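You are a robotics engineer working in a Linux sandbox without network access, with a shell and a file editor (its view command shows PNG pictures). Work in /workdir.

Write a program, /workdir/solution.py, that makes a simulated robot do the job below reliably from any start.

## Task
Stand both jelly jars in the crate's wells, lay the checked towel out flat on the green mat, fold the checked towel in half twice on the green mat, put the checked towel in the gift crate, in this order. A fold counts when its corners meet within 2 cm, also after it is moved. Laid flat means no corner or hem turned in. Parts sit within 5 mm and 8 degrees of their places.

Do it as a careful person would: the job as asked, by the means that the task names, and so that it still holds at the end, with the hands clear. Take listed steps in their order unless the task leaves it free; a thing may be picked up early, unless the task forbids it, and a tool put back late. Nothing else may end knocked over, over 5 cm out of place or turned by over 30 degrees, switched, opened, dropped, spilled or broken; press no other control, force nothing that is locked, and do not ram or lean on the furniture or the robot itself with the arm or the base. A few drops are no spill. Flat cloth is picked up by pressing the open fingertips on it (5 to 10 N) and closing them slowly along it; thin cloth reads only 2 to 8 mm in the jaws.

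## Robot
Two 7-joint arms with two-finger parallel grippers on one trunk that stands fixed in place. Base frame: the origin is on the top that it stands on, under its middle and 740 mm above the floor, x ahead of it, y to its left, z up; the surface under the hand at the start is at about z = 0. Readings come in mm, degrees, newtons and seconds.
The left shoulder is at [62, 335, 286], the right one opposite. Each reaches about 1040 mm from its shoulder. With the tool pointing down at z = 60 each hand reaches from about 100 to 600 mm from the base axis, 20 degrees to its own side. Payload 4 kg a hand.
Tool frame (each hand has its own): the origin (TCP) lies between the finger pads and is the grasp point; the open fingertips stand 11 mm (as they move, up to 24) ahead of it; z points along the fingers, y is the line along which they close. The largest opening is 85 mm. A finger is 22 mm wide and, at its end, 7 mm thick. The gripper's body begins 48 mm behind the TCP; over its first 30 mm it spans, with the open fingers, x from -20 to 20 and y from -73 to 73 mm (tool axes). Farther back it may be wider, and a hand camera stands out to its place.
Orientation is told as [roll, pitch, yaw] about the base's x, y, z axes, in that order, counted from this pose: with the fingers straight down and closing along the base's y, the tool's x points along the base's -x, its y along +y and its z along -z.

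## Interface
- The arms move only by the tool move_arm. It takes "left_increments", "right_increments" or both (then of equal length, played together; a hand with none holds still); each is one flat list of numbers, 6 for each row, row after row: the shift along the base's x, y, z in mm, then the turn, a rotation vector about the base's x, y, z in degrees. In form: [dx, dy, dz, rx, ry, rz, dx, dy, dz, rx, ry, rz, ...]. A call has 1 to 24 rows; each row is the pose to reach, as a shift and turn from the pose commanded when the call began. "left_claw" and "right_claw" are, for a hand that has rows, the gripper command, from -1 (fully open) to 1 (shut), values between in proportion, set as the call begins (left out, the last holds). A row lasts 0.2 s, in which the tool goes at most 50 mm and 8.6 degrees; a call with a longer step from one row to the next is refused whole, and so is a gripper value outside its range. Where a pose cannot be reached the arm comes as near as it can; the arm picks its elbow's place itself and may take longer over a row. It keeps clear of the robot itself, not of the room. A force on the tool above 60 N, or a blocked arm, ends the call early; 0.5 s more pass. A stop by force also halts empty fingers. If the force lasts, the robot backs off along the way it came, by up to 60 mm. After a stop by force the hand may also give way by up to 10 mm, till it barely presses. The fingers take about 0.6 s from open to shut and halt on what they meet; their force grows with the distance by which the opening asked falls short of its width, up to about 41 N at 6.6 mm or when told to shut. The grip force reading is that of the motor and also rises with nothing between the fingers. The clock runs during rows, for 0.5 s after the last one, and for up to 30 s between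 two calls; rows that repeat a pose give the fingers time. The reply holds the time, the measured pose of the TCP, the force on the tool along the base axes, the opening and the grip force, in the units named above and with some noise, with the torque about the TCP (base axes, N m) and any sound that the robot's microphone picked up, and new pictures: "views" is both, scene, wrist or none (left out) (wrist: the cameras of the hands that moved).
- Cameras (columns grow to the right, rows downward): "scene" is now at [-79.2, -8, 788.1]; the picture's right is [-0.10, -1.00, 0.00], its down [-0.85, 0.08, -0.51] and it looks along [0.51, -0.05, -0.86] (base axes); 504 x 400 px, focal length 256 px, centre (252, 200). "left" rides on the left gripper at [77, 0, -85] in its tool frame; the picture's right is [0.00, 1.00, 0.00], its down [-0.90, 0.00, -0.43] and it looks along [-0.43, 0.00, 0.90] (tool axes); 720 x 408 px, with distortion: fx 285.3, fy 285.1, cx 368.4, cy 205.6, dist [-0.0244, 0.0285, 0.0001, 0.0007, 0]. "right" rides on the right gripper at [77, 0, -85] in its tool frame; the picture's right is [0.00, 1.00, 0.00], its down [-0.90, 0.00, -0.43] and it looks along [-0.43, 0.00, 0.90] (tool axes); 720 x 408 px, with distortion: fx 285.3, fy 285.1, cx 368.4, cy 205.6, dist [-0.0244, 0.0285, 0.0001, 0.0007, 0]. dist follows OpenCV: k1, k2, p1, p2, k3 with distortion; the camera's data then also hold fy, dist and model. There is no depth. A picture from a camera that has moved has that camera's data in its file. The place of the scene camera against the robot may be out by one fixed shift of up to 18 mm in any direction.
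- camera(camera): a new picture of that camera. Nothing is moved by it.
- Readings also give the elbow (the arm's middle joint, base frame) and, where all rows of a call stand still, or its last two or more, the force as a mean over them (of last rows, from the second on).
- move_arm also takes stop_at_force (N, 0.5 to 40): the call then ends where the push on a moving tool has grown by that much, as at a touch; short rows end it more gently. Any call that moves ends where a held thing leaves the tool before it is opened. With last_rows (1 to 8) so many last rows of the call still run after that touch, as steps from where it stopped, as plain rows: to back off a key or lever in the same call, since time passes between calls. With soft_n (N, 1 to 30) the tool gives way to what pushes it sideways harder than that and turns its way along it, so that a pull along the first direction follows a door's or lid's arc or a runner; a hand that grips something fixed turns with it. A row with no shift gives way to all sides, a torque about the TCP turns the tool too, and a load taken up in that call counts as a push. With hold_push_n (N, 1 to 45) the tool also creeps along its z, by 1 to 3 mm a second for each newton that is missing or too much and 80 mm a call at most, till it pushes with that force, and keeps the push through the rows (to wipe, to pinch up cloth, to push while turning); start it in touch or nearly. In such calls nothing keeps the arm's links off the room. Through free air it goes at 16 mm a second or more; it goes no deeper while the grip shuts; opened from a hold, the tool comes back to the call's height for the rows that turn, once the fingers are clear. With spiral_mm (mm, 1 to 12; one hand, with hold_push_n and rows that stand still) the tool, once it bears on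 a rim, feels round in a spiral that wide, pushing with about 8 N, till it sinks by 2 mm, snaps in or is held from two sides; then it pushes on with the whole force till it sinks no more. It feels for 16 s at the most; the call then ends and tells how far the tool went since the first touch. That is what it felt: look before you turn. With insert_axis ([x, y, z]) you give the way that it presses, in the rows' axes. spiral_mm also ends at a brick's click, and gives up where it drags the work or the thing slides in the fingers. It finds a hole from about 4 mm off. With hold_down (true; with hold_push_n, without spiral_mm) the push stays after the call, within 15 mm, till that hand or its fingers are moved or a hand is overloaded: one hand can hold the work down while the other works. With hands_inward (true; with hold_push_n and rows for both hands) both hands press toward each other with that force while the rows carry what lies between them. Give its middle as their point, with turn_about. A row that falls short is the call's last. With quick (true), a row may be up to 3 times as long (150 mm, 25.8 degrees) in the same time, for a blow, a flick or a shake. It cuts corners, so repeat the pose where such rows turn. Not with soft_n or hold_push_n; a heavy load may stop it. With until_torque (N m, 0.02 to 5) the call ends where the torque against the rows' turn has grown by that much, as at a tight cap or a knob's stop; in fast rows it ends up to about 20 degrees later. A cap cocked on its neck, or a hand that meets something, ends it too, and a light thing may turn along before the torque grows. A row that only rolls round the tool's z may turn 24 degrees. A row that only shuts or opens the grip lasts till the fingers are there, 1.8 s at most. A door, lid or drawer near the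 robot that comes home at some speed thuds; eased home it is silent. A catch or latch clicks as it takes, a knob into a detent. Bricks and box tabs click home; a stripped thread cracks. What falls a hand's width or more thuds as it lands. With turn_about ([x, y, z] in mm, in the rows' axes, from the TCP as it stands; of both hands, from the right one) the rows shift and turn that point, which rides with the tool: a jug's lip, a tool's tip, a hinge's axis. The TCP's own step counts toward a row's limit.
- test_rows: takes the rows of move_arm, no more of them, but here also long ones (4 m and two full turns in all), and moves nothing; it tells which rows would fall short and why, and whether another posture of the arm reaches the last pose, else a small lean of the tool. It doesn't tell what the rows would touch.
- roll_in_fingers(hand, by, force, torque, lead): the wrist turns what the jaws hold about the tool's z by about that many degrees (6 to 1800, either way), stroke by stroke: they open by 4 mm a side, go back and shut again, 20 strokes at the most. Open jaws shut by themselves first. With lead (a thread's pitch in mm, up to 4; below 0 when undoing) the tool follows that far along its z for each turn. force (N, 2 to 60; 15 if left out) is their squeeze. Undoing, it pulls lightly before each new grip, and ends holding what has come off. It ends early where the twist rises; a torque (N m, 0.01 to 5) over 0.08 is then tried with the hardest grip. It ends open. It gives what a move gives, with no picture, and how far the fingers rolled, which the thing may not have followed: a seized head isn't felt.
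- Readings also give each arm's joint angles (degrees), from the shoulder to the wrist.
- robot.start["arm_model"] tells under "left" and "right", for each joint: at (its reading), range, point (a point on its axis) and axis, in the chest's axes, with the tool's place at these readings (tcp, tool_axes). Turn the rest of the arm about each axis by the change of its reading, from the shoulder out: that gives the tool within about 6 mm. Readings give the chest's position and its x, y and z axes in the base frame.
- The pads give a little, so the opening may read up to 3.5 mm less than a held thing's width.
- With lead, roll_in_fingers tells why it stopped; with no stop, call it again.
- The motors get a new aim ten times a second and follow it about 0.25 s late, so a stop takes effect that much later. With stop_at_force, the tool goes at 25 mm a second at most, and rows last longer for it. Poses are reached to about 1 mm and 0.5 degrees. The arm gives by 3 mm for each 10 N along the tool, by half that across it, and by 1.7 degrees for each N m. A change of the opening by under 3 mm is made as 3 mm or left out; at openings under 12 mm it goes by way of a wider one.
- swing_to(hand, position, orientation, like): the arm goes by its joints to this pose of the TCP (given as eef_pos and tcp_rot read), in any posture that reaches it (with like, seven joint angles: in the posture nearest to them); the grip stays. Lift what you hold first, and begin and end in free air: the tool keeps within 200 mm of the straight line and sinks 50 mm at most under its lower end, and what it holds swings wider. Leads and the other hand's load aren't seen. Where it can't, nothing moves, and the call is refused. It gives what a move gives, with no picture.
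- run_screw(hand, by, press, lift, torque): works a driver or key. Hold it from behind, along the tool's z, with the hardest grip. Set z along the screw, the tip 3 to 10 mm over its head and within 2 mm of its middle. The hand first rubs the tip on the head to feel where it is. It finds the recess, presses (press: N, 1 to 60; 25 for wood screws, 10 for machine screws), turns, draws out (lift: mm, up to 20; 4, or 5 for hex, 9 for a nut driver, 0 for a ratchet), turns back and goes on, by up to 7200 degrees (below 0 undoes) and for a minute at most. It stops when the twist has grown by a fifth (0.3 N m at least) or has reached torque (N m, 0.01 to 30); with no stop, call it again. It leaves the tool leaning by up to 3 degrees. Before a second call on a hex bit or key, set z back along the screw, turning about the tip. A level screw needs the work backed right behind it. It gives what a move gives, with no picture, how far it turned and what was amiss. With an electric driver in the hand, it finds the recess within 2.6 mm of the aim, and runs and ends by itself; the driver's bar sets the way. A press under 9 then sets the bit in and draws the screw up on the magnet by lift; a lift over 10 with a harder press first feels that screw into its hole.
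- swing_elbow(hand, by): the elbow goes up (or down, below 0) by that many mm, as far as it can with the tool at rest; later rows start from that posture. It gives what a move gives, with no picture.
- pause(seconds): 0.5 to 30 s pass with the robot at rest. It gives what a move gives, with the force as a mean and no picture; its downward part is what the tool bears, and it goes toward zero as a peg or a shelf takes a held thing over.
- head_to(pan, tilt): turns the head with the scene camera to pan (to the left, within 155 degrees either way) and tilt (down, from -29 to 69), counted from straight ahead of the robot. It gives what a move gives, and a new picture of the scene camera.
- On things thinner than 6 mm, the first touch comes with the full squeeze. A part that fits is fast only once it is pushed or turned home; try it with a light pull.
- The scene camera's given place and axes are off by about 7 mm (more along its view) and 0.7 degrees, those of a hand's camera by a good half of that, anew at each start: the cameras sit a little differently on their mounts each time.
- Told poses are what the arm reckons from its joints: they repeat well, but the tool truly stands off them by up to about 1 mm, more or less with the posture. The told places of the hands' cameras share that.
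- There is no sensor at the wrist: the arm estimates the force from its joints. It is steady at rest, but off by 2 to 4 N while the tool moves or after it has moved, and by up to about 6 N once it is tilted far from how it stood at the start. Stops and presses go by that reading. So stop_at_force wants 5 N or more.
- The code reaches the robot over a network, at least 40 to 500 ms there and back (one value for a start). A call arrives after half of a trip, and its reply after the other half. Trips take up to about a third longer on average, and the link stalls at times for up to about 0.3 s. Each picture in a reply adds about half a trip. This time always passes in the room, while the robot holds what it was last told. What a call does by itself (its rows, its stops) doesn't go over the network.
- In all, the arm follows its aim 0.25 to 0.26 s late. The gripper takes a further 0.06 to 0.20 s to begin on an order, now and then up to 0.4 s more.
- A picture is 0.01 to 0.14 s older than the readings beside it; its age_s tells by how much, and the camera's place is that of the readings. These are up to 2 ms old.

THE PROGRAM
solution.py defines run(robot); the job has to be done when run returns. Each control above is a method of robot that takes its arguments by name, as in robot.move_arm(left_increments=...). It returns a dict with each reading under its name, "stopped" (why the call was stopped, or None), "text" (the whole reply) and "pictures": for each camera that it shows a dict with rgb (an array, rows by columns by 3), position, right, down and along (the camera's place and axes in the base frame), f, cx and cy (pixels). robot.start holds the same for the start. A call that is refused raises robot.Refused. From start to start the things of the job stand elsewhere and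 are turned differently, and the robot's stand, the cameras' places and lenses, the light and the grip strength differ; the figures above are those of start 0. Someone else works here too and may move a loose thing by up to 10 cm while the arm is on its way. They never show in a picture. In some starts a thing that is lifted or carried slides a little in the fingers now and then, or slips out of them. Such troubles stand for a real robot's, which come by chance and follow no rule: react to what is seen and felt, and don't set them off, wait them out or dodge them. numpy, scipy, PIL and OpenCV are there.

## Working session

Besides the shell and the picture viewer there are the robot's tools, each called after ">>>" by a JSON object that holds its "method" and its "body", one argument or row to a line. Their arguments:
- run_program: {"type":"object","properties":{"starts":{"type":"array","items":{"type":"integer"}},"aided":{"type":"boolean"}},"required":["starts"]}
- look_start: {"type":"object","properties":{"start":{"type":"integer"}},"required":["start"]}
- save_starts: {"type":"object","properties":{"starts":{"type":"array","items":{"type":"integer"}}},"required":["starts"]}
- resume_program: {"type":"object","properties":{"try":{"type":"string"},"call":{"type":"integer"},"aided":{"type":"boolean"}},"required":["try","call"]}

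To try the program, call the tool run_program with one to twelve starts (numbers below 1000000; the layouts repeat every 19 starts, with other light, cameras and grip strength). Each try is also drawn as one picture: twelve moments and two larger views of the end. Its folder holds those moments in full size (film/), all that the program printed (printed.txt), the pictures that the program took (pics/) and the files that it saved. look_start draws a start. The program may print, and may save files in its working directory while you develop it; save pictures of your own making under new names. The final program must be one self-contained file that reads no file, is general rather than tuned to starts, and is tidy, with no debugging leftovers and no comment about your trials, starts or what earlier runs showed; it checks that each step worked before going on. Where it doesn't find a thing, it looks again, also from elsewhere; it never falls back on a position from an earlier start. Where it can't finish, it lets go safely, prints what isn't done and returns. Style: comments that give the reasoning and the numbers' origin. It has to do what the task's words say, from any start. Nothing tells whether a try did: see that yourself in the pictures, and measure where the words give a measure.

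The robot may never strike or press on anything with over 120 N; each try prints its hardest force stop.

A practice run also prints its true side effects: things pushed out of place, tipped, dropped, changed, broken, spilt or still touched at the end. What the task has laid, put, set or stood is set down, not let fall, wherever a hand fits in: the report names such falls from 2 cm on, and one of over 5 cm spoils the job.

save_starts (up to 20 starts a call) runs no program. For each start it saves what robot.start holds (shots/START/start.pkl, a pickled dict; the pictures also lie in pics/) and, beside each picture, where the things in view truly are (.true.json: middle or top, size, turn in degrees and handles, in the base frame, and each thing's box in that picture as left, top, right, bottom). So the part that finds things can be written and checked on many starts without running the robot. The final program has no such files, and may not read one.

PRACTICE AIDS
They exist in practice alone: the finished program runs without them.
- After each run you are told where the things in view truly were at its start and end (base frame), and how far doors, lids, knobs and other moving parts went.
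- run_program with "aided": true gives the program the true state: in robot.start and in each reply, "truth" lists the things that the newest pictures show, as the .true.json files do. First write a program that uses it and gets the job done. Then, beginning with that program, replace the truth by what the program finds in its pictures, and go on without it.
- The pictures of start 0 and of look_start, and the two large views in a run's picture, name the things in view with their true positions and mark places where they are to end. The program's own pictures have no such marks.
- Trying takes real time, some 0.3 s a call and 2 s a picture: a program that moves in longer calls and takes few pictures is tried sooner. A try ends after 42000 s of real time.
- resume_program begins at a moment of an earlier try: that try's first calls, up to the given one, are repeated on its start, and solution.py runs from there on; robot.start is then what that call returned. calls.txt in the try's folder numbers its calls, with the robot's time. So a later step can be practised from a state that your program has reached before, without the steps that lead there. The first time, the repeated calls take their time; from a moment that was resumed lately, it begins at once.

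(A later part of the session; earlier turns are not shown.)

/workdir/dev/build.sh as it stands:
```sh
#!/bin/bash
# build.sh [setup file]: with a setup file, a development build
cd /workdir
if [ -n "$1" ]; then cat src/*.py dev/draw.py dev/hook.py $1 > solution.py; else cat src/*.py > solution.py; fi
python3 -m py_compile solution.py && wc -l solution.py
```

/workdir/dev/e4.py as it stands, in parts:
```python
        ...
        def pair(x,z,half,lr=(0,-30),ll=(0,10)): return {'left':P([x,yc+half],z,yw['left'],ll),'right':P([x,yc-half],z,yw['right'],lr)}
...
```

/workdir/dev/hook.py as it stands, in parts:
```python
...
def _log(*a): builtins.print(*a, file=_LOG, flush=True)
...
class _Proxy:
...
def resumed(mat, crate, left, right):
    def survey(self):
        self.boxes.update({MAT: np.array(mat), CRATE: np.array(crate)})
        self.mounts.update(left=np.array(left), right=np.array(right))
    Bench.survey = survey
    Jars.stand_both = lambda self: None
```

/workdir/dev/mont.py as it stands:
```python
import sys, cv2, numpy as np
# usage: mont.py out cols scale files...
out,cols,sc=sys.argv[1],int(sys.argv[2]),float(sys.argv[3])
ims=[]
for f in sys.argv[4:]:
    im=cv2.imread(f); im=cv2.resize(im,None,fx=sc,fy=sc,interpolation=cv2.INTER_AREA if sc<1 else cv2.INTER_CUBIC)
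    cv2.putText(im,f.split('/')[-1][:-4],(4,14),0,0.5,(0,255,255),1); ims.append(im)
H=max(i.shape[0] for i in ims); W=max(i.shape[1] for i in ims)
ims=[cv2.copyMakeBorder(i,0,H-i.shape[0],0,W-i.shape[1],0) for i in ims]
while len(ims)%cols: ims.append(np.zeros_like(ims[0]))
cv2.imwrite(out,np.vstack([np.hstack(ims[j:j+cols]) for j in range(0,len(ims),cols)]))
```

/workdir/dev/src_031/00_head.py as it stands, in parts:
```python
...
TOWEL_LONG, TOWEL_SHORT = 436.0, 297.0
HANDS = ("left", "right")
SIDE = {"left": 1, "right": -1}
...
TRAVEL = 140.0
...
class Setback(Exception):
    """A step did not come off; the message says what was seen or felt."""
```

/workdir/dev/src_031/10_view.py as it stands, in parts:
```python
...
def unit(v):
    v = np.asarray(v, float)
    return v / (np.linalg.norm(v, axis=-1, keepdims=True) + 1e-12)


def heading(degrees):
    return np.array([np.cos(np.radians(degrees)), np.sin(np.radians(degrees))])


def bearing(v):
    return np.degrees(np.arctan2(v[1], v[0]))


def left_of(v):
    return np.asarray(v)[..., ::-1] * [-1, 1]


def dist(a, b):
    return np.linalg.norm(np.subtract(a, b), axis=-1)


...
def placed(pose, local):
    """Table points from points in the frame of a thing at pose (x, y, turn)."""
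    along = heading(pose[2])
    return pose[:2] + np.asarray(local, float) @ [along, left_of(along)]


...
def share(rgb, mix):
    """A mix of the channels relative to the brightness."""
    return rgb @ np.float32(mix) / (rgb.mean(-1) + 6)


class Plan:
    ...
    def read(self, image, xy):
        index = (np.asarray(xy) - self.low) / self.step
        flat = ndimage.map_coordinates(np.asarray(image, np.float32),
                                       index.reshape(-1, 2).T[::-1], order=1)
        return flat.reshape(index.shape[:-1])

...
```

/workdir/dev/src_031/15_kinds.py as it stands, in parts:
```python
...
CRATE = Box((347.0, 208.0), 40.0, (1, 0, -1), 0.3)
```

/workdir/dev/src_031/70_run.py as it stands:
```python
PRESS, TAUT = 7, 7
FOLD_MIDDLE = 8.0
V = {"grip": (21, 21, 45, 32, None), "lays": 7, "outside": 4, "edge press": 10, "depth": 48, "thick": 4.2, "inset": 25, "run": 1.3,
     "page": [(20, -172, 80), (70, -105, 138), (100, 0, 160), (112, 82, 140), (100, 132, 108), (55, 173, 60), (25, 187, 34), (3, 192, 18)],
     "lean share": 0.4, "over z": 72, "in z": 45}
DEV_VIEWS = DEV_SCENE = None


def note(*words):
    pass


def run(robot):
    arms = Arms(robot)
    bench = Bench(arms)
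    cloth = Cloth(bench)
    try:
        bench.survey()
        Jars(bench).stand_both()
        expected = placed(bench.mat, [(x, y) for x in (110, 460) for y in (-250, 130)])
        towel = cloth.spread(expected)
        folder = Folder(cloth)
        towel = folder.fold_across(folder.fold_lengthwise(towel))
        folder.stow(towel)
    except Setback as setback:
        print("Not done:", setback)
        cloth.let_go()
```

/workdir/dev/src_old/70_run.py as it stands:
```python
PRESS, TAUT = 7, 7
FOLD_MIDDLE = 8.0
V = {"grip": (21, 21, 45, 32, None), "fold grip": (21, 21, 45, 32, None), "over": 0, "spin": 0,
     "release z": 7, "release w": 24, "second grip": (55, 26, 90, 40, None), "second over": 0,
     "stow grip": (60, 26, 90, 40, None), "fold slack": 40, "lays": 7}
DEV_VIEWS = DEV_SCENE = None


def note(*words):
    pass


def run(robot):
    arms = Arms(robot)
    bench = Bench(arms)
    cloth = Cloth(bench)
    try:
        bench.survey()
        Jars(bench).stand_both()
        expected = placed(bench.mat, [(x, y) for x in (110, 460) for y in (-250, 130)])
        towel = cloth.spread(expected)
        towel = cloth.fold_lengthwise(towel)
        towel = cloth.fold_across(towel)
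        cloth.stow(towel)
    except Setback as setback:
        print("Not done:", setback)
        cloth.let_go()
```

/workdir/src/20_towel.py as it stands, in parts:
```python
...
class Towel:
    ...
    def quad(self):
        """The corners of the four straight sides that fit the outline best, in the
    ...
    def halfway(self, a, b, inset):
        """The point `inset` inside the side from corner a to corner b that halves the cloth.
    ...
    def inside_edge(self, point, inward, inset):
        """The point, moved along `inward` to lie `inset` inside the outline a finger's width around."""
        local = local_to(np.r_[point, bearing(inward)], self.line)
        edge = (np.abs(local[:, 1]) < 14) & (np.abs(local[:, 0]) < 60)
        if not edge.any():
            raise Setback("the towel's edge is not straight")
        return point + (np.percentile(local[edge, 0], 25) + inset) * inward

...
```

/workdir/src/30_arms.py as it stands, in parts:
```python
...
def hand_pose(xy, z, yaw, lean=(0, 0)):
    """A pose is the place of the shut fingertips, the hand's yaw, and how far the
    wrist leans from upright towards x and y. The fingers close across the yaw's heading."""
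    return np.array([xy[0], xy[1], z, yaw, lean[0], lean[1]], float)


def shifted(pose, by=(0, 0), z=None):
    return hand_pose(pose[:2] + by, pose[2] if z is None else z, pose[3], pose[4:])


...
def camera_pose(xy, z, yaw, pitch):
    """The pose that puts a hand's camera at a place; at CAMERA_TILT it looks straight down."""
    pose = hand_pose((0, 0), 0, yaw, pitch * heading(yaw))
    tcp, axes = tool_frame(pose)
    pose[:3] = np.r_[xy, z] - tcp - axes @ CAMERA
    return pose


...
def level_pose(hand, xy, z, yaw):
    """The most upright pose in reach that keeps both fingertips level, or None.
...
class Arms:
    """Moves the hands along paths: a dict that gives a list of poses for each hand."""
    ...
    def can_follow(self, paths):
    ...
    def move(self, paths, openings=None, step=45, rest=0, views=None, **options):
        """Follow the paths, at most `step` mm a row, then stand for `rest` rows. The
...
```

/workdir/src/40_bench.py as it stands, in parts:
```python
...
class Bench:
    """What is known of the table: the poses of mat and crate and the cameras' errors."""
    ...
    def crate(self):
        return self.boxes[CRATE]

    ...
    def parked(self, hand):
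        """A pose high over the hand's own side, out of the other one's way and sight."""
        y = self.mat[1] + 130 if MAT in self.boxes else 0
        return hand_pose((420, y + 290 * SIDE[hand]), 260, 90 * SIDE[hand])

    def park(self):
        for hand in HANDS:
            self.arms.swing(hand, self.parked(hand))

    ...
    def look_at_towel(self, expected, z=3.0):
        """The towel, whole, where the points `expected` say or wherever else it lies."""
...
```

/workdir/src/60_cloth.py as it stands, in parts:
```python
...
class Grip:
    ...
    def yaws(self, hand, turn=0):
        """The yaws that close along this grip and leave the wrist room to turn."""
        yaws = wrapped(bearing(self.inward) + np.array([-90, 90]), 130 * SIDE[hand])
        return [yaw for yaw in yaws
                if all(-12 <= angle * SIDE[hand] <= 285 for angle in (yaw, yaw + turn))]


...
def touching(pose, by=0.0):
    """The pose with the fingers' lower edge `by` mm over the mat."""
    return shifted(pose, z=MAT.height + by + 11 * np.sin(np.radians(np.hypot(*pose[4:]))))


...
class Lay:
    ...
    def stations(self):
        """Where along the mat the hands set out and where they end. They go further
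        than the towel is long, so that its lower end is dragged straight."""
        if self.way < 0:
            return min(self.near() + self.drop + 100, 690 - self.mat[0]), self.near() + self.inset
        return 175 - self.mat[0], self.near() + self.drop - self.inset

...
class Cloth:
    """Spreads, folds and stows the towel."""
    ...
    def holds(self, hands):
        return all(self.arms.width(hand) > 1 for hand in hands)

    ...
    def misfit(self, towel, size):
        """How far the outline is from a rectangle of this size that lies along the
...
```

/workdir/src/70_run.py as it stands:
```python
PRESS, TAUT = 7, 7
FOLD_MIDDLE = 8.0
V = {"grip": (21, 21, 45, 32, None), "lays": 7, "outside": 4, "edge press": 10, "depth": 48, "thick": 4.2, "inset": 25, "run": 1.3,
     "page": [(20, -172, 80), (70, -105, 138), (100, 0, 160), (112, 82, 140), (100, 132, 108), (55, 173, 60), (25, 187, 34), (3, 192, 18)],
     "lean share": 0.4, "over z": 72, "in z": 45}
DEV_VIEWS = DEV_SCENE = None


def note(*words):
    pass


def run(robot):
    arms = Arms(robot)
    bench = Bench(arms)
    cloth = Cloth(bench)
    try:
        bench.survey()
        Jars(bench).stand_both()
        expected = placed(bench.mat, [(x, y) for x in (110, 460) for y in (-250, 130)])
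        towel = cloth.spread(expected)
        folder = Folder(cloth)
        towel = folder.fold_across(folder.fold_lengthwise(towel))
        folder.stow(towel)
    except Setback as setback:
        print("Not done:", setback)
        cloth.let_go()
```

```bash
cd /workdir && cat src/40_bench.py src/50_jars.py dev/hook.py dev/draw.py; ls dev; cat dev/folds.py dev/zoom.py
```

```text
# ---------------------------------------------------------------- looking around

class Bench:
    """What is known of the table: the poses of mat and crate and the cameras' errors."""

    def __init__(self, arms):
        self.arms = arms
        self.mounts = {hand: np.zeros(6) for hand in HANDS}
        self.boxes = {}

    @property
    def mat(self):
        return self.boxes[MAT]

    @property
    def crate(self):
        return self.boxes[CRATE]

    def view(self, camera):
        return View(self.arms.reading["pictures"][camera], camera, self.mounts.get(camera, np.zeros(6)))

    def look(self, poses):
        self.arms.move(self.arms.over(poses), dict.fromkeys(poses, OPEN), rest=1, views="wrist")
        return {hand: self.view(hand) for hand in poses}

    def parked(self, hand):
        """A pose high over the hand's own side, out of the other one's way and sight."""
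        y = self.mat[1] + 130 if MAT in self.boxes else 0
        return hand_pose((420, y + 290 * SIDE[hand]), 260, 90 * SIDE[hand])

    def park(self):
        for hand in HANDS:
            self.arms.swing(hand, self.parked(hand))

    def search(self, hand):
        """Views of a hand's half of the table from ever new places."""
        other, = set(HANDS) - {hand}
        for x, y in ((330, 280), (540, 280), (540, 40), (330, 40), (330, 480), (520, 480)):
            eye = camera_pose((x, y * SIDE[hand]), 430, 90 * SIDE[hand], 10)
            yield self.look({hand: eye, other: self.parked(other)})[hand]

    def find(self, kind, views, hand):
        """Take a box's pose from the first view in which its outline fits, looking on if need be."""
        for view in itertools.chain(views, self.search(hand)):
            if kind in self.boxes and self.refit(kind, self.boxes[kind], view):
                return
            if self.refit(kind, find_box(view, kind), view):
                return
        raise Setback("the mat or the crate is nowhere to be seen")

    def refit(self, kind, guess, view):
        # Outline points are 8 mm apart, so this asks for 10 cm of edge in each direction.
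        fresh = {kind: guess}
        if guess is None or fit_boxes([view], fresh)[kind] < 12:
            return False
        self.boxes.update(fresh)
        return True

    def survey(self):
        """Find mat and crate, then see each from the opposite side to correct the cameras."""
        views = self.look({hand: camera_pose((390, 270 * SIDE[hand]), 470, 0, 22) for hand in HANDS})
        self.find(MAT, [views["right"], views["left"]], "right")
        self.find(CRATE, [views["left"], views["right"]], "left")
        again = self.look({"left": camera_pose(self.crate[:2] + (150, 10), 380, 180, 8),
                           "right": camera_pose(self.mat[:2] + (170, -60), 380, -180, 8)})
        fitting = fit_boxes([*views.values(), *again.values()], self.boxes, self.mounts)
        note("survey", list(fitting.values()), self.mat, self.crate, self.mounts)

    def clear_of_crate(self, pose):
        """Whether fingertips, gripper body and camera stay off the crate and its jars."""
        tcp, axes = tool_frame(pose)
        hull = [(0, y, FINGER) for y in (-30, 30)] + [(0, y, -48) for y in (-73, 73)]
        hull += [(CAMERA[0] + 15, y, CAMERA[2] + 15) for y in (-45, 0, 45)]
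        points = tcp + np.array(hull) @ axes.T
        local = local_to(self.crate, points[:, :2])
        on_crate = (np.abs(local) < CRATE.size / 2 + 18).all(1) & (points[:, 2] < CRATE.height + 12)
        on_jar = (dist(local[:, None], WELLS).min(1) < JAR_RADIUS + 25) & (points[:, 2] < JAR_HEIGHT + 20)
        return not (on_crate | on_jar).any()

    def framing(self, hand, points):
        """The lowest camera pose that shows the points between the picture's top and the fingers."""
        options = []
        for turn, pitch in itertools.product((0, 90, 180), (26, 20, 12, 4, -4)):
            yaw = turn * SIDE[hand]
            local = local_to(np.array([0, 0, yaw]), points)
            low, high = local.min(0), local.max(0)
            top, bottom = np.tan(np.radians(np.array([-34, 6.5]) + CAMERA_TILT - pitch))
            height = max((high - low)[0] / (bottom - top), (high - low)[1] / 2.1, 340)
            place = placed(np.array([0, 0, yaw]), (low[0] - top * height, (low + high)[1] / 2))
            pose = camera_pose(place, height, yaw, pitch)
            cost = height + 0.4 * abs(yaw - self.arms.pose(hand)[3]) + 1.5 * (26 - pitch)
            cramped = wrist_offset(hand, pose)[0] < 80 or not in_reach(hand, pose)
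            options.append((cost + 1000 * cramped, len(options), pose))
        for _, _, pose in sorted(options):
            if self.arms.can_follow(self.arms.over({hand: pose, "left": self.parked("left")})):
                return pose
        raise Setback("no camera can be brought over the towel")

    def towel_in(self, view, centre, z):
        return Towel(view, centre, z, [(self.crate, CRATE.size + 24)])

    def look_at_towel(self, expected, z=3.0):
        """The towel, whole, where the points `expected` say or wherever else it lies."""
        elsewhere = self.search("right")
        for _ in range(8):
            if expected is None:
                view, centre = next(elsewhere, None), self.mat[:2] + (150, 0)
                if view is None:
                    break
            else:
                view = self.look({"right": self.framing("right", expected),
                                  "left": self.parked("left")})["right"]
                centre = np.mean(expected, 0)
            towel = self.towel_in(view, centre, z)
            if towel.area < 0.05 * TOWEL_LONG * TOWEL_SHORT:
                expected = None
            elif towel.cut.any() or expected is None:
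                beyond = towel.line - left_of(towel.tangent) * np.where(towel.cut, 70, 25)[:, None]
                expected = beyond
            else:
                self.park()
                return towel
        raise Setback("the towel is nowhere to be seen whole")


# ---------------------------------------------------------------- the jars

class Jars:
    """Stands the jars in the wells with the left hand."""

    def __init__(self, bench):
        self.bench, self.arms = bench, bench.arms

    def lids_in(self, view, z=JAR_HEIGHT):
        return find_lids(view, *WORK_AREA, z)

    def take_stock(self):
        """The numbers of the wells that have no jar in them, and the loose jars' places."""
        bench = self.bench
        eye = camera_pose(placed(bench.crate, (150, 60)), 420, 180, 12)
        views = bench.look({"left": eye, "right": bench.parked("right")})
        bench.find(CRATE, [views["left"]], "left")
        wells = placed(bench.crate, WELLS)
        seated = self.lids_in(views["left"], JAR_HEIGHT + CRATE_FLOOR)
        # A jar has 3 mm of play in its well; one that stands on the rim seems far further off.
        empty = [i for i, well in enumerate(wells) if all(dist(well, lid) > 7 for lid in seated)]
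        filled = np.delete(wells, empty, 0)
        loose = []
        for view in itertools.chain([views["left"]], bench.search("left") if empty else []):
            loose += [lid for lid in self.lids_in(view)
                      if all(dist(lid, known) > 30 for known in [*filled, *loose])]
            if len(loose) >= len(empty):
                break
        return empty, loose

    def stand_both(self):
        for _ in range(7):
            empty, loose = self.take_stock()
            if not empty:
                return
            if not loose:
                break
            wells = placed(self.bench.crate, WELLS)
            jar = min(loose, key=lambda place: dist(place, wells[empty[0]]))
            others = [p for p in loose if p is not jar] + list(np.delete(wells, empty, 0))
            try:
                self.pick(jar, others)
                self.seat(empty[0], others)
            except Setback as setback:
                print("Trying a jar again:", setback)
            self.let_go()
        raise Setback("a jar is not in its well")

    def grasp_pose(self, jar, others):
        """The hand faces the shoulder unless that brings a finger close to another jar."""
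        facing = 180 + bearing(jar - (62, 335))
        options = []
        for yaw in (facing + np.array([0, -30, 30, -60, 60, -90, 90])).clip(40, 250):
            pose = level_pose("left", jar, JAR_GRASP, yaw)
            fingers = jar + np.outer([-55, 55], left_of(heading(yaw)))
            room = min([dist(fingers, other).min() for other in others] + [JAR_RADIUS + 35])
            if pose is not None:
                # It is the pads, not the leaning fingers' tips, that go round the jar's axis.
                pose[:2] += jar - tool_frame(pose)[0][:2]
                options.append((np.hypot(*pose[4:]) / 4 - room, len(options), pose))
        if not options:
            raise Setback("a jar is out of reach")
        return min(options)[2]

    def pick(self, jar, others):
        arms = self.arms
        height = 160
        for _ in range(8):
            pose = self.grasp_pose(jar, others)
            way = [shifted(pose, z=height)]
            arms.move(arms.over({"left": way[0]}) if height > 100 else {"left": way},
                      {"left": OPEN}, rest=1, views="wrist")
            lids = [lid for lid in self.lids_in(self.bench.view("left")) if dist(lid, jar) < 125
                    and all(dist(lid, other) > 25 for other in others)]
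            if not lids:
                if height > 160:
                    break
                height = 260
                continue
            lid = min(lids, key=lambda place: dist(place, jar))
            moved, jar = dist(lid, jar), lid
            if height < 100 and moved < 8:
                pose = self.grasp_pose(jar, others)
                if not arms.move({"left": [shifted(pose, z=height - 4), pose]}, stop_at_force=12):
                    raise Setback("the fingers met something on the way down")
                arms.move({"left": []}, {"left": 0}, rest=3)
                return self.check_grip()
            # The open tips stand 12 mm short of the shut ones, so 16 mm over the lid.
            height = JAR_HEIGHT + 4 if moved < 25 else 160
        raise Setback("the jar is not where it was seen")

    def check_grip(self):
        if abs(self.arms.width("left") - 2 * JAR_RADIUS) > 6:
            raise Setback("the jar is not between the fingers")

    def seat(self, number, others):
        arms, bench = self.arms, self.bench
        start = arms.pose("left")
        well = placed(bench.crate, WELLS[number])
        way = np.linspace(start[:2], well, 40)
        crowded = any(dist(way, other).min() < 100 for other in others)
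        clearance = (JAR_HEIGHT + CRATE_FLOOR if crowded else CRATE.height) + 14

        def above(place, z):
            # The lean is kept, in the hand's own frame, so that the jar stays upright.
            turn = 180 + bench.crate[2] - start[3]
            pivot = np.array([0, 0, turn])
            grip = placed(pivot, start[:2] - tool_frame(start)[0][:2])
            return hand_pose(place + grip, start[2] + z, start[3] + turn, placed(pivot, start[4:]))

        arms.move({"left": [shifted(start, z=start[2] + clearance)]}, step=30)
        self.check_grip()
        arms.move({"left": [above(well, clearance)]}, step=35)
        # The jaws centre the jar across the well, but along the fingers it may sit askew.
        for nudge in (0, -3.5, 3.5):
            self.check_grip()
            aim = well + nudge * heading(bench.crate[2])
            arms.move({"left": [above(aim, CRATE.height + 12)]}, rest=1)
            arms.move({"left": [above(aim, CRATE_FLOOR - 8)]}, step=8, stop_at_force=8)
            if arms.pose("left")[2] - start[2] < (CRATE.height + CRATE_FLOOR) / 2:
                return
            arms.move({"left": [above(aim, CRATE.height + 12)]})
        arms.move({"left": [above(well, clearance), shifted(start, z=start[2] + clearance)]})
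        raise Setback("the jar does not go into its well")

    def let_go(self):
        """Stand a jar that is still held on whatever is below it, open, and rise."""
        arms = self.arms
        if abs(arms.width("left") - 2 * JAR_RADIUS) < 6 and arms.pose("left")[2] > JAR_GRASP + CRATE_FLOOR + 3:
            arms.try_move({"left": [shifted(arms.pose("left"), z=JAR_GRASP - 4)]}, step=8, stop_at_force=8)
        arms.try_move({"left": []}, {"left": 78}, rest=2)
        arms.try_move({"left": [shifted(arms.pose("left"), z=TRAVEL)]})


# ================================================================ development only
import builtins, json, time, traceback
np.set_printoptions(precision=1, suppress=True, linewidth=250)
_LOG = open("log.txt", "w")
_S = {"n": 0, "truth": {}, "sum": [], "t": 0, "k": 0}
def _log(*a): builtins.print(*a, file=_LOG, flush=True)
def print(*a):
    _log("PRINT", *a); _S["sum"].append(" ".join(map(str, a))[:110])
def _truth_line():
    t = _S["truth"].get("checked towel")
    if not t: return ""
    c = np.array(t["own_corners"], float); d = dist(c[:, None], c)
    return f"open {t['lies_open']} top {t['top_z']} own {c.astype(int).tolist()} d03 {d[0,3]:.0f} d12 {d[1,2]:.0f} d01 {d[0,1]:.0f} d23 {d[2,3]:.0f} dmax {d.max():.0f}"
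def note(*a):
    if a[0] == "towel":
        t = a[1]; tr = _S["truth"].get("checked towel", {}); _S["k"] += 1
        im = draw(t, tr.get("own_corners", []))
        cv2.putText(im, f"{_S['n']} a{t.area/436/297:.2f} {tr.get('lies_open','')}", (100, 130), 0, .6, (0, 255, 255), 2)
        cv2.imwrite(f"t{_S['k']:02d}_{_S['n']:03d}.png", im)
        _log("TOWEL", _S["n"], f"area {t.area/436/297:.2f}", _truth_line())
        c = np.array(tr.get("own_corners", np.zeros((4, 3))), float); d = dist(c[:, None], c)
        _S["sum"].append(f"{t.area/436/297:.2f}" + (f"[{d[0,3]:.0f},{d[1,2]:.0f},{d[0,1]:.0f},{d[2,3]:.0f}]" if d[0, 3] + d[1, 2] < 150 and tr and _S["k"] > 1 else ""))
    else: _log("NOTE", *a)
class _Proxy:
    def __init__(s, robot):
        s.r, s.start, s.Refused = robot, robot.start, robot.Refused; s.arms = Arms(s); s.keep(robot.start)
    def keep(s, st):
        for t in st.get("truth") or []: _S["truth"][t["name"]] = t
    def __getattr__(s, name):
        def call(**k):
            import sys
            f = sys._getframe(1); names = []
            while f and len(names) < 4:
                names.append(f.f_code.co_name); f = f.f_back
            tag = ".".join([n for n in names if n not in ("move", "can_follow", "call", "run", "_run", "follow")][:2][::-1])
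            st = getattr(s.r, name)(**k); _S["n"] += 1
            if name == "test_rows":
                _log(_S["n"], "test", st["text"][:260]); return st
            s.keep(st)
            if "time" in st: s.arms.reading = st; _S["t"] = st["time"]
            opts = {a: (round(float(b), 2) if isinstance(b, float) else b) for a, b in k.items() if "increments" not in a and a != "views"}
            _log(_S["n"], tag, "t", _S["t"], opts or "", "STOP " + st["stopped"][:60] if st.get("stopped") else "",
                 *[f"{h[0]}:{s.arms.pose(h)} F{st[h+'_contact_force']} w{st[h+'_grip_width']} q{np.array(st[h+'_joint angles'])[[0,1,2,4,6]].astype(int)}" for h in HANDS if h + "_increments" in k])
            for c, p in (st.get("pictures") or {}).items():
                cv2.imwrite(f"p{_S['n']:03d}_{tag.split('.')[-1]}_{c}.png", np.asarray(p["rgb"])[..., ::-1])
                json.dump({"cam": {a: np.array(b).tolist() for a, b in p.items() if a != "rgb"}, "truth": st.get("truth")},
                          open(f"p{_S['n']:03d}_{tag.split('.')[-1]}_{c}.json", "w"))
            if st.get("pictures") and st.get("truth") and any(w in tag for w in ("turn_over", "smooth_out", "slide", "stow", "fold", "carry", "probe", "hang", "shake", "straddle", "release", "page", "scoop")): _log("      ", _truth_line())
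            return st
        return call
STARTS={(569,264):0,(537,324):1,(558,366):2,(414,348):3,(558,291):4,(276,435):5,(602,305):6,(473,343):7,(602,107):8,(477,364):9,(503,331):10,(503,233):11,(502,411):12,(398,402):13,(352,363):14,(379,381):15,(236,285):16,(469,362):16,(262,369):17,(502,362):18}
def which(robot):
    for t in robot.start.get('truth') or []:
        if 'jar' in t['name'] and tuple(int(v) for v in t['centre'][:2]) in STARTS: return STARTS[tuple(int(v) for v in t['centre'][:2])]
_run = run
def run(robot):
    t0 = time.time()
    try:
        setup(which(robot))
        _run(_Proxy(robot))
    except Exception:
        _log(traceback.format_exc()); _S["sum"].append(traceback.format_exc()[-400:])
    builtins.print(" | ".join(_S["sum"]), f"| sim {_S['t']:.0f}s wall {time.time()-t0:.0f}s")
def resumed(mat, crate, left, right):
    def survey(self):
        self.boxes.update({MAT: np.array(mat), CRATE: np.array(crate)})
        self.mounts.update(left=np.array(left), right=np.array(right))
    Bench.survey = survey
    Jars.stand_both = lambda self: None

def draw(t,truth=(),marks=()):
    im=t.plan.rgb[...,::-1].astype(np.uint8).transpose(1,0,2)[::-1,::-1].copy(); H,W=im.shape[:2]
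    def px(xy):
        i=np.round((np.array(xy[:2])-t.plan.low)/t.plan.step).astype(int); return (int(W-1-i[1]),int(H-1-i[0]))
    if t.area:
        for q,w,n in zip(t.line,t.hem,left_of(t.tangent)):
            cv2.line(im,px(q),px(q-n*(1+10*abs(w))),(0,0,0) if abs(w)<.55 else (0,255,0) if w>0 else (255,0,255),1)
        for p in t.tips():
            cv2.circle(im,px(p.point),3,(0,0,255),-1)
            for h in p.hems: cv2.line(im,px(p.point),px(p.point+40*h),(255,0,0),2)
            if p.quality: cv2.putText(im,f'{p.quality:.1f}',px(p.point+25*p.inward),0,.5,(0,0,0),2)
        for (s,a,b),c in zip(ranked_pairs(t),((255,255,0),(160,120,0))):
            cv2.line(im,px(a.point),px(b.point),c,1); cv2.putText(im,f'{s:.0f}',px((a.point+b.point)/2),0,.45,c,2)
    for i,q in enumerate(truth): cv2.circle(im,px(q),6,(255,255,255),1); cv2.putText(im,str(i),px(np.array(q[:2])+[6,-6]),0,.45,(255,0,0),1)
    for q in marks: cv2.drawMarker(im,px(q),(0,0,0),cv2.MARKER_CROSS,9,2)
    return im
b1.py
b2.py
build.sh
cl.py
draw.py
e1.py
e2.py
e3.py
e4.py
folds.py
hook.py
kin.py
lays.py
lg.py
m4.py
mock.py
mock2.py
mont.py
old_towel.py
ov.py
ov2.py
s5.py
s6.py
s7.py
s8.py
s9.py
s_tmp.py
seq.py
src_031
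src_old
tcal.py
tcal2.py
tedge.py
tlid.py
tm.py
trank.py
tseat.py
tseg.py
tstripe.py
ttow.py
vl.py
x10.py
x11.py
x12.py
x13.py
x8.py
x9.py
xlib.py
y1.py
y1b.py
y2.py
y3.py
ylib.py
z1.py
zoom.py
import sys,re,numpy as np
# corners in the order near-right, far-right, far-left, near-left of the flat towel; relative to the mat's crease point
for run in sys.argv[1:]:
    L=open(f'/workdir/runs/{run}/log.txt').read().split('\n'); mat=None; order=None; last=''; print(run)
    for i,l in enumerate(L):
        if l.startswith('NOTE survey'): mat=np.array(re.findall(r'\] \[(.*?)\]',l)[0].split()[:2],float)
        m=re.match(r'(\d+) (\S+) t ',l)
        if m: last=m[1]+' '+m[2].split('.')[-1][:12]+' w'+'/'.join(re.findall(r' w(\S+)',l)); name=m[2]
        o=re.search(r'own (.*?\]\])',l)
        if not o: continue
        c=np.array(eval(o[1]),float)
        if l.startswith('TOWEL') and float(l.split()[3])>.9:
            d=c[:,:2]-c[:,:2].mean(0); order=np.argsort(np.arctan2(d[:,1],d[:,0])); flat=(c[order]-[*mat,0]).astype(int).tolist(); continue
        if order is None or not(re.search('fold|stow|straddle|release',name) or (l.startswith('TOWEL') and flat is None)): continue
        if flat: print('  flat',str(flat).replace(' ','')); flat=None
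        c=c[order]-[*mat,0]; D=np.linalg.norm(c[:,None]-c,axis=-1)
        print(f"  {'look' if l.startswith('TOWEL') else last:30s}",str(c.astype(int).tolist()).replace(' ',''),f'r{D[0,1]:.0f} l{D[2,3]:.0f} max{D.max():.0f}')
import sys,glob,json,cv2,numpy as np,importlib.util,types
# zoom.py out cols run:call ...   raw right/left look pictures cropped to the towel
src=''.join(open(f).read() for f in sorted(glob.glob('/workdir/src/[012]*.py'))); M=types.ModuleType('m'); exec(src,M.__dict__)
ims=[]
for a in sys.argv[3:]:
    run,call=a.split(':'); f=glob.glob(f'/workdir/runs/{run}/p{int(call):03d}_*_right.png')[0]
    J=json.load(open(f[:-4]+'.json')); p=J['cam']; p['rgb']=cv2.imread(f)[...,::-1]; v=M.View(p,'right')
    t=[t for t in J['truth'] if 'towel' in t['name']][0]; c=np.array(t['own_corners'],float); m=np.array(t["centre"][:2],float)
    P=M.Plan(v,m-(105,135),m+(105,135),8,.5); im=np.ascontiguousarray(P.rgb[...,::-1].astype(np.uint8).transpose(1,0,2)[::-1,::-1])
    for q in c:
        i=((q[:2]-P.low)/P.step).astype(int); cv2.circle(im,(int(im.shape[1]-1-i[1]),int(im.shape[0]-1-i[0])),3,(255,0,0),1); cv2.putText(im,str(int(q[2])),(int(im.shape[1]+5-i[1]),int(im.shape[0]-1-i[0])),0,.4,(255,0,0),1)
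    cv2.putText(im,a,(4,14),0,.5,(0,255,255),1); ims.append(im[:410,:530])
n=int(sys.argv[2])
while len(ims)%n: ims.append(ims[0]*0)
cv2.imwrite(sys.argv[1],np.vstack([np.hstack(ims[i:i+n]) for i in range(0,len(ims),n)]))
```

```bash
cd /workdir && cp -r src dev/src_037 && cat > src/65_fold.py <<'EOF'
# ---------------------------------------------------------------- folding and stowing

def carried(poses, middle, turn, z):
    """The hands' poses, moved to a new middle and turned as one rigid pair."""
    start, pivot = middle_of(poses), np.r_[0, 0, turn]
    return {hand: hand_pose(middle + placed(pivot, pose[:2] - start), z, pose[3] + turn, placed(pivot, pose[4:]))
            for hand, pose in poses.items()}


def middle_of(poses):
    return np.mean([pose[:2] for pose in poses.values()], 0)


def joined(*stations):
    """Paths through stations, each of which gives a pose or a path for each hand."""
    return {hand: [pose for station in stations for pose in np.reshape(station[hand], (-1, 6))]
            for hand in stations[0]}


def level_pair(points, z, yaws):
    poses = {hand: level_pose(hand, points[hand], z, yaws[hand]) for hand in HANDS}
    if any(pose is None for pose in poses.values()):
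        raise Setback("the towel is out of reach")
    return poses


def laying_down(ends, way, drop):
    """Stations that lay cloth, hanging by `drop`, down along `way`. The hands go a little further
    than it is long, and they are under way as it lands, so that all layers are swept back."""
    return [{hand: shifted(pose, -back * way, pose[2] + up) for hand, pose in ends.items()}
            for back, up in ((drop + V["extra"], drop + 8), (drop - 17, drop - 44), (22, 20), (0, 0))]


class EdgeGrip:
    """The fingers astride an edge of the folded towel. A pinch from above takes the top
    layer alone; a finger that comes along the mat from outside pushes up all layers."""

    def __init__(self, held, inward, opening, thickness):
        self.held, self.inward, self.opening, self.thickness = held, inward, opening, thickness

    def pose(self, closed, z=0):
        """The pose with the fingers closed by this share. The inner finger stays where it is,
        on the cloth, and the hand tilts to keep the outer one lower by the cloth's thickness."""
        width = self.opening * (1 - closed)
        tilt = min(np.degrees(self.thickness / (width + 7)), 7.5)
        return hand_pose(self.held[:2] - width / 2 * self.inward, z, self.held[3], self.held[4:] - tilt * self.inward)


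class Folder:
    def __init__(self, cloth):
        self.cloth, self.bench, self.arms = cloth, cloth.bench, cloth.arms

    def check_reach(self, poses, *stations):
        if not self.arms.can_follow(joined(self.arms.over(poses), *stations)):
            raise Setback("the arms cannot follow the fold")

    def follow(self, stations, step):
        self.arms.move(joined(*stations), step=step, views=DEV_VIEWS)
        if not self.cloth.holds(stations[0]):
            raise Setback("the towel slipped from the fingers")

    def release(self, ways):
        """Open, with room on the side to which the held cloth falls back, and rise."""
        arms = self.arms
        arms.move({hand: [shifted(arms.pose(hand), 8 * way)] for hand, way in ways.items()},
                  dict.fromkeys(ways, 36), rest=1)
        arms.move({hand: [shifted(arms.pose(hand), z=TRAVEL)] for hand in ways}, step=25, views=DEV_VIEWS)

    def look(self, middle, size, z):
        corners = middle + (np.array(size) / 2 + 28) * [(-1, -1), (-1, 1), (1, -1), (1, 1)]
        towel = self.bench.look_at_towel(placed(self.bench.mat, corners), z)
        note("towel", towel)
        self.cloth.misfit(towel, size)
        return towel

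    def straddle(self, grips):
        arms = self.arms
        arms.move(arms.over({hand: grip.pose(0, 70) for hand, grip in grips.items()}),
                  {hand: grip.opening for hand, grip in grips.items()})
        arms.move({hand: [touching(grip.pose(0), 6)] for hand, grip in grips.items()}, step=35)
        arms.move(dict.fromkeys(grips, []), rest=3, hold_push_n=V["edge press"], views=DEV_VIEWS)
        for closed in (0.22, 0.45, 0.7, 1):
            arms.move({hand: [grip.pose(closed, arms.pose(hand)[2])] for hand, grip in grips.items()},
                      {hand: grip.opening * (1 - closed) for hand, grip in grips.items()},
                      rest=1 + 2 * (closed == 1), hold_push_n=V["edge press"], views=DEV_VIEWS if closed == 1 else None)
        self.follow([{hand: shifted(arms.pose(hand), z=28) for hand in grips}], 15)

    def fold_lengthwise(self, towel):
        arms, mat = self.arms, self.bench.mat
        near_right, far_right, far_left, near_left = towel.quad()
        points = {"left": towel.halfway(far_left, near_left, V["inset"]), "right": towel.halfway(near_right, far_right, V["inset"])}
        across = bearing(points["left"] - points["right"])
        poses = level_pair(points, 0, {"left": across, "right": across - 360})
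        half = dist(*points.values()) / 2
        drop, back = TOWEL_SHORT / 2 - 25, -heading(mat[2])
        ends = level_pair({hand: placed(mat, STRIP + (19 - TOWEL_SHORT / 4, SIDE[hand] * half)) for hand in HANDS}, 14,
                          {"left": mat[2] + 90, "right": mat[2] - 270})
        start, *down = laying_down(ends, back, drop)
        up = [{hand: shifted(pose, z=start[hand][2]) for hand, pose in poses.items()}, start]
        self.check_reach(poses, *up, *down)
        arms.move(arms.over({hand: shifted(pose, z=60) for hand, pose in poses.items()}), dict.fromkeys(HANDS, 51))
        arms.move({hand: [touching(pose, 6)] for hand, pose in poses.items()}, step=35)
        arms.move(dict.fromkeys(HANDS, []), rest=3, hold_push_n=PRESS)
        arms.move(dict.fromkeys(HANDS, []), dict.fromkeys(HANDS, 0), rest=4, hold_push_n=PRESS)
        self.follow([{hand: shifted(arms.pose(hand), z=28) for hand in HANDS}], 15)
        self.follow(up, 30)
        self.follow(down, 24)
        self.release(dict.fromkeys(HANDS, back))
        return self.look_at_strip()

    def look_at_strip(self):
        return self.look(STRIP, (TOWEL_SHORT / 2, TOWEL_LONG), 6.0)

    def look_at_square(self):
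        return self.look(SQUARE, (TOWEL_LONG / 2, TOWEL_SHORT / 2), 10.0)

    def fold_across(self, strip):
        mat = self.bench.mat
        near_right, far_right, far_left, near_left = strip.quad()
        points = {"left": strip.halfway(near_left, near_right, V["depth"]),
                  "right": strip.halfway(far_right, far_left, V["hem depth"])}
        chord = unit(points["right"] - points["left"])
        held = level_pair(points, 0, {hand: bearing(chord) + 90 * SIDE[hand] for hand in HANDS})
        grips = {"left": EdgeGrip(held["left"], chord, V["depth"] + V["outside"], V["thick"]),
                 "right": EdgeGrip(held["right"], -chord, V["hem depth"] + V["outside"], V["thick"])}
        poses = {hand: grip.pose(1) for hand, grip in grips.items()}
        turn, drop = mat[2] - 90 - bearing(chord), TOWEL_LONG / 2 - 8
        ends = carried(poses, placed(mat, SQUARE + (TOWEL_LONG / 4 - 8, 0)), turn, 16)
        start, *down = laying_down(ends, heading(mat[2]), drop)
        here, there, z = middle_of(poses), middle_of(start), start["left"][2] + 10
        up = [carried(poses, here + part * (there - here), part * turn, z) for part in (0, 0.25, 0.5, 0.75, 1)]
        self.check_reach({hand: grip.pose(0) for hand, grip in grips.items()}, *up, start, *down)
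        self.straddle(grips)
        self.follow(up[:1], 25)
        self.follow([*up[1:], start], 25)
        self.follow(down, 24)
        self.release({hand: SIDE[hand] * left_of(heading(mat[2])) for hand in HANDS})
        return self.look_at_square()

    def stow(self, square):
        bench = self.bench
        _, right, left, _ = square.quad()
        along = unit(left - right)
        inward = left_of(along)
        points = {hand: square.inside_edge((left + right) / 2 + SIDE[hand] * V["stow half"] * along, inward, V["stow depth"])
                  for hand in HANDS}
        held = level_pair(points, 0, {"left": bearing(along) + 180, "right": bearing(along) - 360})
        grips = {hand: EdgeGrip(pose, inward, V["stow depth"] + V["outside"], V["stow thick"]) for hand, pose in held.items()}
        poses = {hand: grip.pose(1) for hand, grip in grips.items()}
        turn, drop = bench.crate[2] + 90 - bearing(along), TOWEL_LONG / 2 - V["stow depth"]
        ends = carried(held, placed(bench.crate, (V["stow end"], 0)), turn, 22)
        start, *down = laying_down(ends, heading(bench.crate[2]), drop)
        here, z = middle_of(poses), drop + CRATE.height + 35
        up = [carried(poses, here + 0.15 * drop * inward, 0, 0.6 * drop), carried(poses, here + 0.7 * drop * inward, 0, z)]
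        over = [{hand: shifted(pose, z=z) for hand, pose in start.items()}, start]
        self.check_reach({hand: grip.pose(0) for hand, grip in grips.items()}, *up, *over, *down)
        self.straddle(grips)
        self.follow(up, 25)
        self.follow(over, 25)
        self.follow(down, 24)
        self.release(dict.fromkeys(HANDS, heading(bench.crate[2])))
        bench.park()
        bench.look({"left": camera_pose(bench.crate[:2] + (60, 20), 340, 180, 15), "right": bench.parked("right")})


STRIP, SQUARE = np.array([95.0, 15]), np.array([60.0, 130])

EOF
python3 - <<'EOF'
import re
p='/workdir/src/70_run.py'; s=open(p).read()
s=re.sub(r'V = \{.*?\}\n', '''V = {"grip": (18, 35, 90, 50, None), "lays": 9, "outside": 8, "edge press": 10, "depth": 26, "hem depth": 30, "thick": 4.2, "inset": 25,
     "extra": 37, "stow half": 48, "stow depth": 36, "stow thick": 6, "stow end": 45}
''', s, flags=re.S)
open(p,'w').write(s)
EOF
cat > dev/z2.py <<'EOF'
def _run(robot):
    arms = Arms(robot); bench = Bench(arms); cloth = Cloth(bench); bench.survey()
    folder = Folder(cloth)
    towel = bench.look_at_towel(placed(bench.mat, [(x, y) for x in (-155, 200) for y in (-250, 250)])); note("towel", towel)
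    folder.stow(folder.fold_across(folder.fold_lengthwise(towel)))
def setup(k):
    global DEV_VIEWS, DEV_SCENE
    DEV_VIEWS, DEV_SCENE = "both", "both"
    resumed([284.7,-270,0],[303,135.9,0],[-0.8,0.9,-3.3,0.2,-0.4,0],[-0.9,-0.2,5,-0.3,-0.1,-0.2])
    _log("NOTE survey [] [284.7 -270 0]")
EOF
dev/build.sh dev/z2.py; sed -n 55,75p runs/037_start7/calls.txt | cut -c1-150; grep -n -E "^(5[5-9]|6[0-4]) " runs/037_start7/log.txt | cut -c1-200
```

```text
1606 solution.py
55 151.2 s swing_to
56 155.5 s move_arm
57 156.7 s move_arm
58 161.0 s move_arm
59 162.1 s move_arm
60 162.2 s test_rows
61 165.6 s move_arm
62 169.8 s swing_to
63 170.0 s test_rows
64 176.6 s move_arm
65 178.5 s move_arm
66 179.5 s move_arm
67 180.8 s move_arm
68 187.2 s move_arm
69 188.7 s move_arm
70 191.9 s move_arm
71 194.8 s move_arm
72 195.9 s move_arm
73 197.8 s move_arm
74 200.6 s move_arm
75 205.6 s move_arm
71:55 park.swing t 151.2 {'hand': 'right', 'position': [420.0, -430.0271476065501, 283.0], 'orientation': [0.0, 0.0, -89.99999999999999], 'like': [-45, 25, -50, 90, 22, 75, 55]} 
74:56 spread.slide_home t 155.5 {'left_claw': 0.53, 'right_claw': 0.53}  l:[329.2 -71.6  70.7  40.1   0.2   0.1] F[0.0, -0.2, 0.9] w19.7 q[ 27  47 -48  41  49] r:[ 329.4 -429.5   70.2  -39.9   15.5  -
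75:57 spread.slide_home t 156.7   l:[330.1 -69.5   6.9  40.2  -0.   -0.1] F[-0.1, 0.1, 1.6] w19.7 q[ 29  53 -43  47  45] r:[ 329.8 -430.1   11.2  -39.9   15.4  -13. ] F[-1.3, 1.4, 1.5] w19.9 q[-64  61
76:58 spread.slide_home t 161.0 {'hold_push_n': 7}  l:[192.3 -83.4   3.8  39.9  -0.3   0.1] F[4.0, 0.4, 5.9] w19.9 q[ 45  48 -41  48  25] r:[ 189.2 -441.5    8.2  -40.    15.2  -13. ] F[0.9, 1.7, 0.8]
78:59 spread.slide_home t 162.1   l:[189.3 -82.3  56.6  39.8   0.1   0.1] F[0.1, 0.7, -0.5] w19.7 q[ 42  43 -46  41  30] r:[ 188.7 -441.7   61.   -39.9   15.2  -12.8] F[-1.1, 0.8, -0.9] w19.9 q[-87  4
79:60 test every row is in reach
80:61 look_at_towel.look t 165.6 {'right_claw': -1.0, 'left_claw': -1.0}  l:[420.4 149.5 259.3  90.   -0.1   0. ] F[-0.6, 0.6, 0.1] w85.2 q[ -7  20 -46  15  48] r:[ 457.3 -261.6  313.3   -0.2   26.   
81:62 park.swing t 169.8 {'hand': 'right', 'position': [420.0, -430.0271476065501, 283.0], 'orientation': [0.0, 0.0, -89.99999999999999], 'like': [-45, 25, -50, 90, 22, 75, 55]} 
84:63 test every row is in reach
85:64 fold_lengthwise t 176.6 {'left_claw': -0.2, 'right_claw': -0.2}  l:[330.4 -37.3 158.5  90.6  -0.1  -0.1] F[-0.4, 0.6, 1.2] w51.1 q[ 26  33 -42  25  13] r:[ 332.3 -453.5  158.2 -269.6   -0.1   -0
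```

>>> {"method": "resume_program", "body": {
  "try": "037_start7",
  "call": 62,
  "aided": true
}}

```text
start 7: the program ran to its end; ended at 196 s after 10 calls; force stops 0; side effects: gift towel is still touched; picture: runs/038_start7/film.png
truly, at the start (base frame, mm): cactus jelly jar middle [473.0, 343.0, 41.0], turned 130.0 degrees; cactus jelly jar middle [281.0, 343.0, 41.0], turned -121.0 degrees; checked towel middle [612.0, -312.0, 19.0], its own corners [[735.0, -411.0, 16.0], [636.0, -414.0, 5.0], [522.0, -248.0, 1.0], [665.0, -242.0, 24.0]], 22% lying open; green mat top [285.0, -270.0, 2.0], turned 90.0 degrees; gift crate top [269.0, 135.0, 5.0], turned 90.0 degrees; gift crate middle [303.0, 135.0, 20.0], turned 90.0 degrees
truly, at the end (base frame, mm): cactus jelly jar middle [473.0, 343.0, 41.0], turned 130.0 degrees; cactus jelly jar middle [281.0, 343.0, 41.0], turned -121.0 degrees; checked towel middle [314.0, -263.0, 6.0], its own corners [[192.0, -44.0, 3.0], [438.0, -48.0, 7.0], [449.0, -480.0, 3.0], [174.0, -476.0, 4.0]], 93% lying open; green mat top [285.0, -270.0, 2.0], turned 90.0 degrees; gift crate top [269.0, 135.0, 5.0], turned 90.0 degrees; gift crate middle [303.0, 135.0, 20.0], turned 90.0 degrees
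0.98 |     ~~~~~~~~~~~~~~~~~~~~~~^^^^^^^
  File "solution.py", line 1420, in fold_lengthwise
    self.follow([{hand: shifted(arms.pose(hand), z=28) for hand in HANDS}], 15)
    ~~~~~~~~~~~^^^^^^^^^^^^^^^^^^^^^^^^^^^^^^^^^^^^^^^^^^^^^^^^^^^^^^^^^^^^^^^^
  File "solution.py", line 1375, in follow
    raise Setback("the towel slipped from the fingers")
<run_path>.Setback: the towel slipped from the fingers
 | sim 196s wall 101s
```

```bash
cd /workdir; ls runs | tail -2; r=$(ls runs | tail -1); python3 dev/folds.py $r; cut -c1-330 runs/$r/log.txt | tail -60
```

```text
037_start9
038_start7
038_start7
  flat [[-114,-206,4],[180,-212,3],[175,218,6],[-116,214,3]]
  10 fold_lengthw w2.9/0.0       [[-110,-206,4],[164,-210,3],[153,222,7],[-92,226,3]] r275 l246 max506
NOTE survey [] [284.7 -270 0]
1 test every row is in reach
2 look_at_towel.look t 174.4 {'right_claw': -1.0, 'left_claw': -1.0}  l:[419.8 150.2 260.4  90.1  -0.1  -0. ] F[0.5, 0.4, -1.0] w85.2 q[ -7  20 -46  15  48] r:[ 459.5 -269.8  317.1    0.    25.8    0.1] F[-1.3, -0.3, 1.1] w85.2 q[-19  46 -64  26 144]
3 park.swing t 178.8 {'hand': 'right', 'position': [420.0, -430.0, 283.0], 'orientation': [0.0, 0.0, -89.99999999999999], 'like': [-45, 25, -50, 90, 22, 75, 55]} 
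TOWEL 3 area 0.98 open 1.0 top 16.0 own [[168, -56, 3], [460, -52, 6], [465, -482, 3], [170, -476, 4]] d03 420 d12 430 d01 292 d23 295 dmax 519
4 test every row is in reach
5 fold_lengthwise t 184.8 {'left_claw': -0.2, 'right_claw': -0.2}  l:[330.2 -38.9 157.8  90.5   0.3  -0.3] F[0.3, 0.0, 1.7] w51.1 q[ 26  34 -42  25  13] r:[ 332.5 -453.3  158.2 -269.6    0.1    0.1] F[0.5, 1.2, 2.2] w51.1 q[-48  10 -27   6 -72]
6 fold_lengthwise t 185.9 {'left_claw': -0.2, 'right_claw': -0.2}  l:[314.  -72.4  59.8  90.5   0.3  -0.2] F[0.6, 0.5, 0.5] w51.1 q[ 35  43 -35  31   5] r:[ 316.3 -457.3   59.8 -269.4    0.1    0. ] F[-1.5, 0.3, 2.7] w51.1 q[-43  23 -20  18 -82]
7 fold_lengthwise t 187.0   l:[314.6 -73.    8.1  90.5  -0.1  -0. ] F[-0.8, 0.4, 1.2] w51.1 q[ 37  48 -31  35   1] r:[ 316.9 -457.9    8.2 -269.8    0.2   -0.1] F[0.6, 1.0, 1.6] w51.1 q[-35  31 -11  24 -88]
8 fold_lengthwise t 188.4 {'hold_push_n': 7}  l:[314.5 -72.3   1.9  90.5  -0.1  -0. ] F[0.1, 0.8, 0.9] w51.1 q[ 38  48 -31  35   1] r:[ 317.2 -458.4    4.9 -270.     0.2   -0.1] F[0.4, 1.4, 2.3] w51.1 q[-34  32 -10  24 -88]
9 fold_lengthwise t 194.7 {'hold_push_n': 7, 'left_claw': 1.0, 'right_claw': 1.0}  l:[315.1 -73.6   3.8  90.2  -0.2   0.3] F[-1.0, 0.3, 6.2] w2.9 q[ 37  48 -31  35   1] r:[ 317.6 -458.4    4.5 -269.9   -0.     0.3] F[-0.6, 0.4, 8.5] w0.0 q[-34  32  -9  24 -88]
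10 fold_lengthwise t 195.7   l:[314.5 -72.1  25.5  90.2  -0.3   0.3] F[-0.3, 0.5, -0.5] w2.9 q[ 37  46 -32  34   3] r:[ 317.  -457.9   25.1 -269.9   -0.     0.1] F[-0.6, 1.0, 0.2] w0.0 q[-37  28 -14  22 -86]
       open 0.93 top 43.0 own [[192, -44, 3], [438, -48, 7], [449, -480, 3], [174, -476, 4]] d03 432 d12 432 d01 246 d23 275 dmax 506
Traceback (most recent call last):
  File "solution.py", line 1587, in run
    _run(_Proxy(robot))
    ~~~~^^^^^^^^^^^^^^^
  File "solution.py", line 1601, in _run
    folder.stow(folder.fold_across(folder.fold_lengthwise(towel)))
                                   ~~~~~~~~~~~~~~~~~~~~~~^^^^^^^
  File "solution.py", line 1420, in fold_lengthwise
    self.follow([{hand: shifted(arms.pose(hand), z=28) for hand in HANDS}], 15)
    ~~~~~~~~~~~^^^^^^^^^^^^^^^^^^^^^^^^^^^^^^^^^^^^^^^^^^^^^^^^^^^^^^^^^^^^^^^^
  File "solution.py", line 1375, in follow
    raise Setback("the towel slipped from the fingers")
<run_path>.Setback: the towel slipped from the fingers
```

```bash
cd /workdir && ls runs/038_start7; python3 dev/mont.py view/a.png 2 1 runs/038_start7/p002*right.png runs/038_start7/p010*right.png runs/038_start7/p010*left.png runs/038_start7/p010*scene.png; grep -E "^(6[6-9]|70) " runs/037_start7/log.txt | cut -c1-300
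```

```text
calls.txt
film
film.png
log.txt
p002_look_left.json
p002_look_left.png
p002_look_right.json
p002_look_right.png
p010_fold_lengthwise_left.json
p010_fold_lengthwise_left.png
p010_fold_lengthwise_right.json
p010_fold_lengthwise_right.png
p010_fold_lengthwise_scene.json
p010_fold_lengthwise_scene.png
pics
printed.txt
solution.py
t01_003.png
66 fold_lengthwise t 179.5   l:[314.5 -71.4   7.9  90.6  -0.1  -0.1] F[-0.4, 0.0, 0.6] w51.1 q[ 37  48 -32  35   1] r:[ 317.9 -458.     8.3 -269.6   -0.1    0.1] F[-0.9, 0.7, 0.6] w51.1 q[-34  31 -10  24 -87]
67 fold_lengthwise t 180.8 {'hold_push_n': 7}  l:[314.4 -71.7   0.5  90.5  -0.1  -0.1] F[-0.7, 0.8, 6.2] w51.6 q[ 37  49 -31  36   1] r:[ 317.4 -457.8    2.1 -269.7   -0.1    0.2] F[0.2, 1.3, 3.0] w51.1 q[-33  32  -9  24 -88]
68 fold_lengthwise t 187.2 {'hold_push_n': 7, 'left_claw': 1.0, 'right_claw': 1.0}  l:[315.2 -73.2   3.7  90.2   0.1   0.1] F[-1.3, 0.6, 8.2] w3.6 q[ 37  49 -32  36   1] r:[ 317.9 -458.5    4.9 -269.5   -0.4    0.4] F[-0.5, 0.6, 6.7] w2.4 q[-33  32  -9  24 -87]
69 fold_lengthwise t 188.7   l:[314.2 -71.7  24.3  90.2   0.3  -0.1] F[-0.4, 0.6, -1.1] w2.4 q[ 36  47 -33  34   3] r:[ 317.2 -458.2   25.2 -269.6   -0.2    0.3] F[0.5, 1.7, -0.9] w2.4 q[-36  28 -13  22 -85]
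70 fold_lengthwise t 191.9   l:[ 489.6 -117.1  145.9   90.    -0.1   -0.1] F[-1.7, -0.1, -0.1] w2.4 q[ 32  53 -35  28  28] r:[ 490.1 -503.1  144.9 -269.6    0.1   -0.1] F[-1.1, 2.5, 0.1] w2.4 q[-37  31 -23  14 -80]
```

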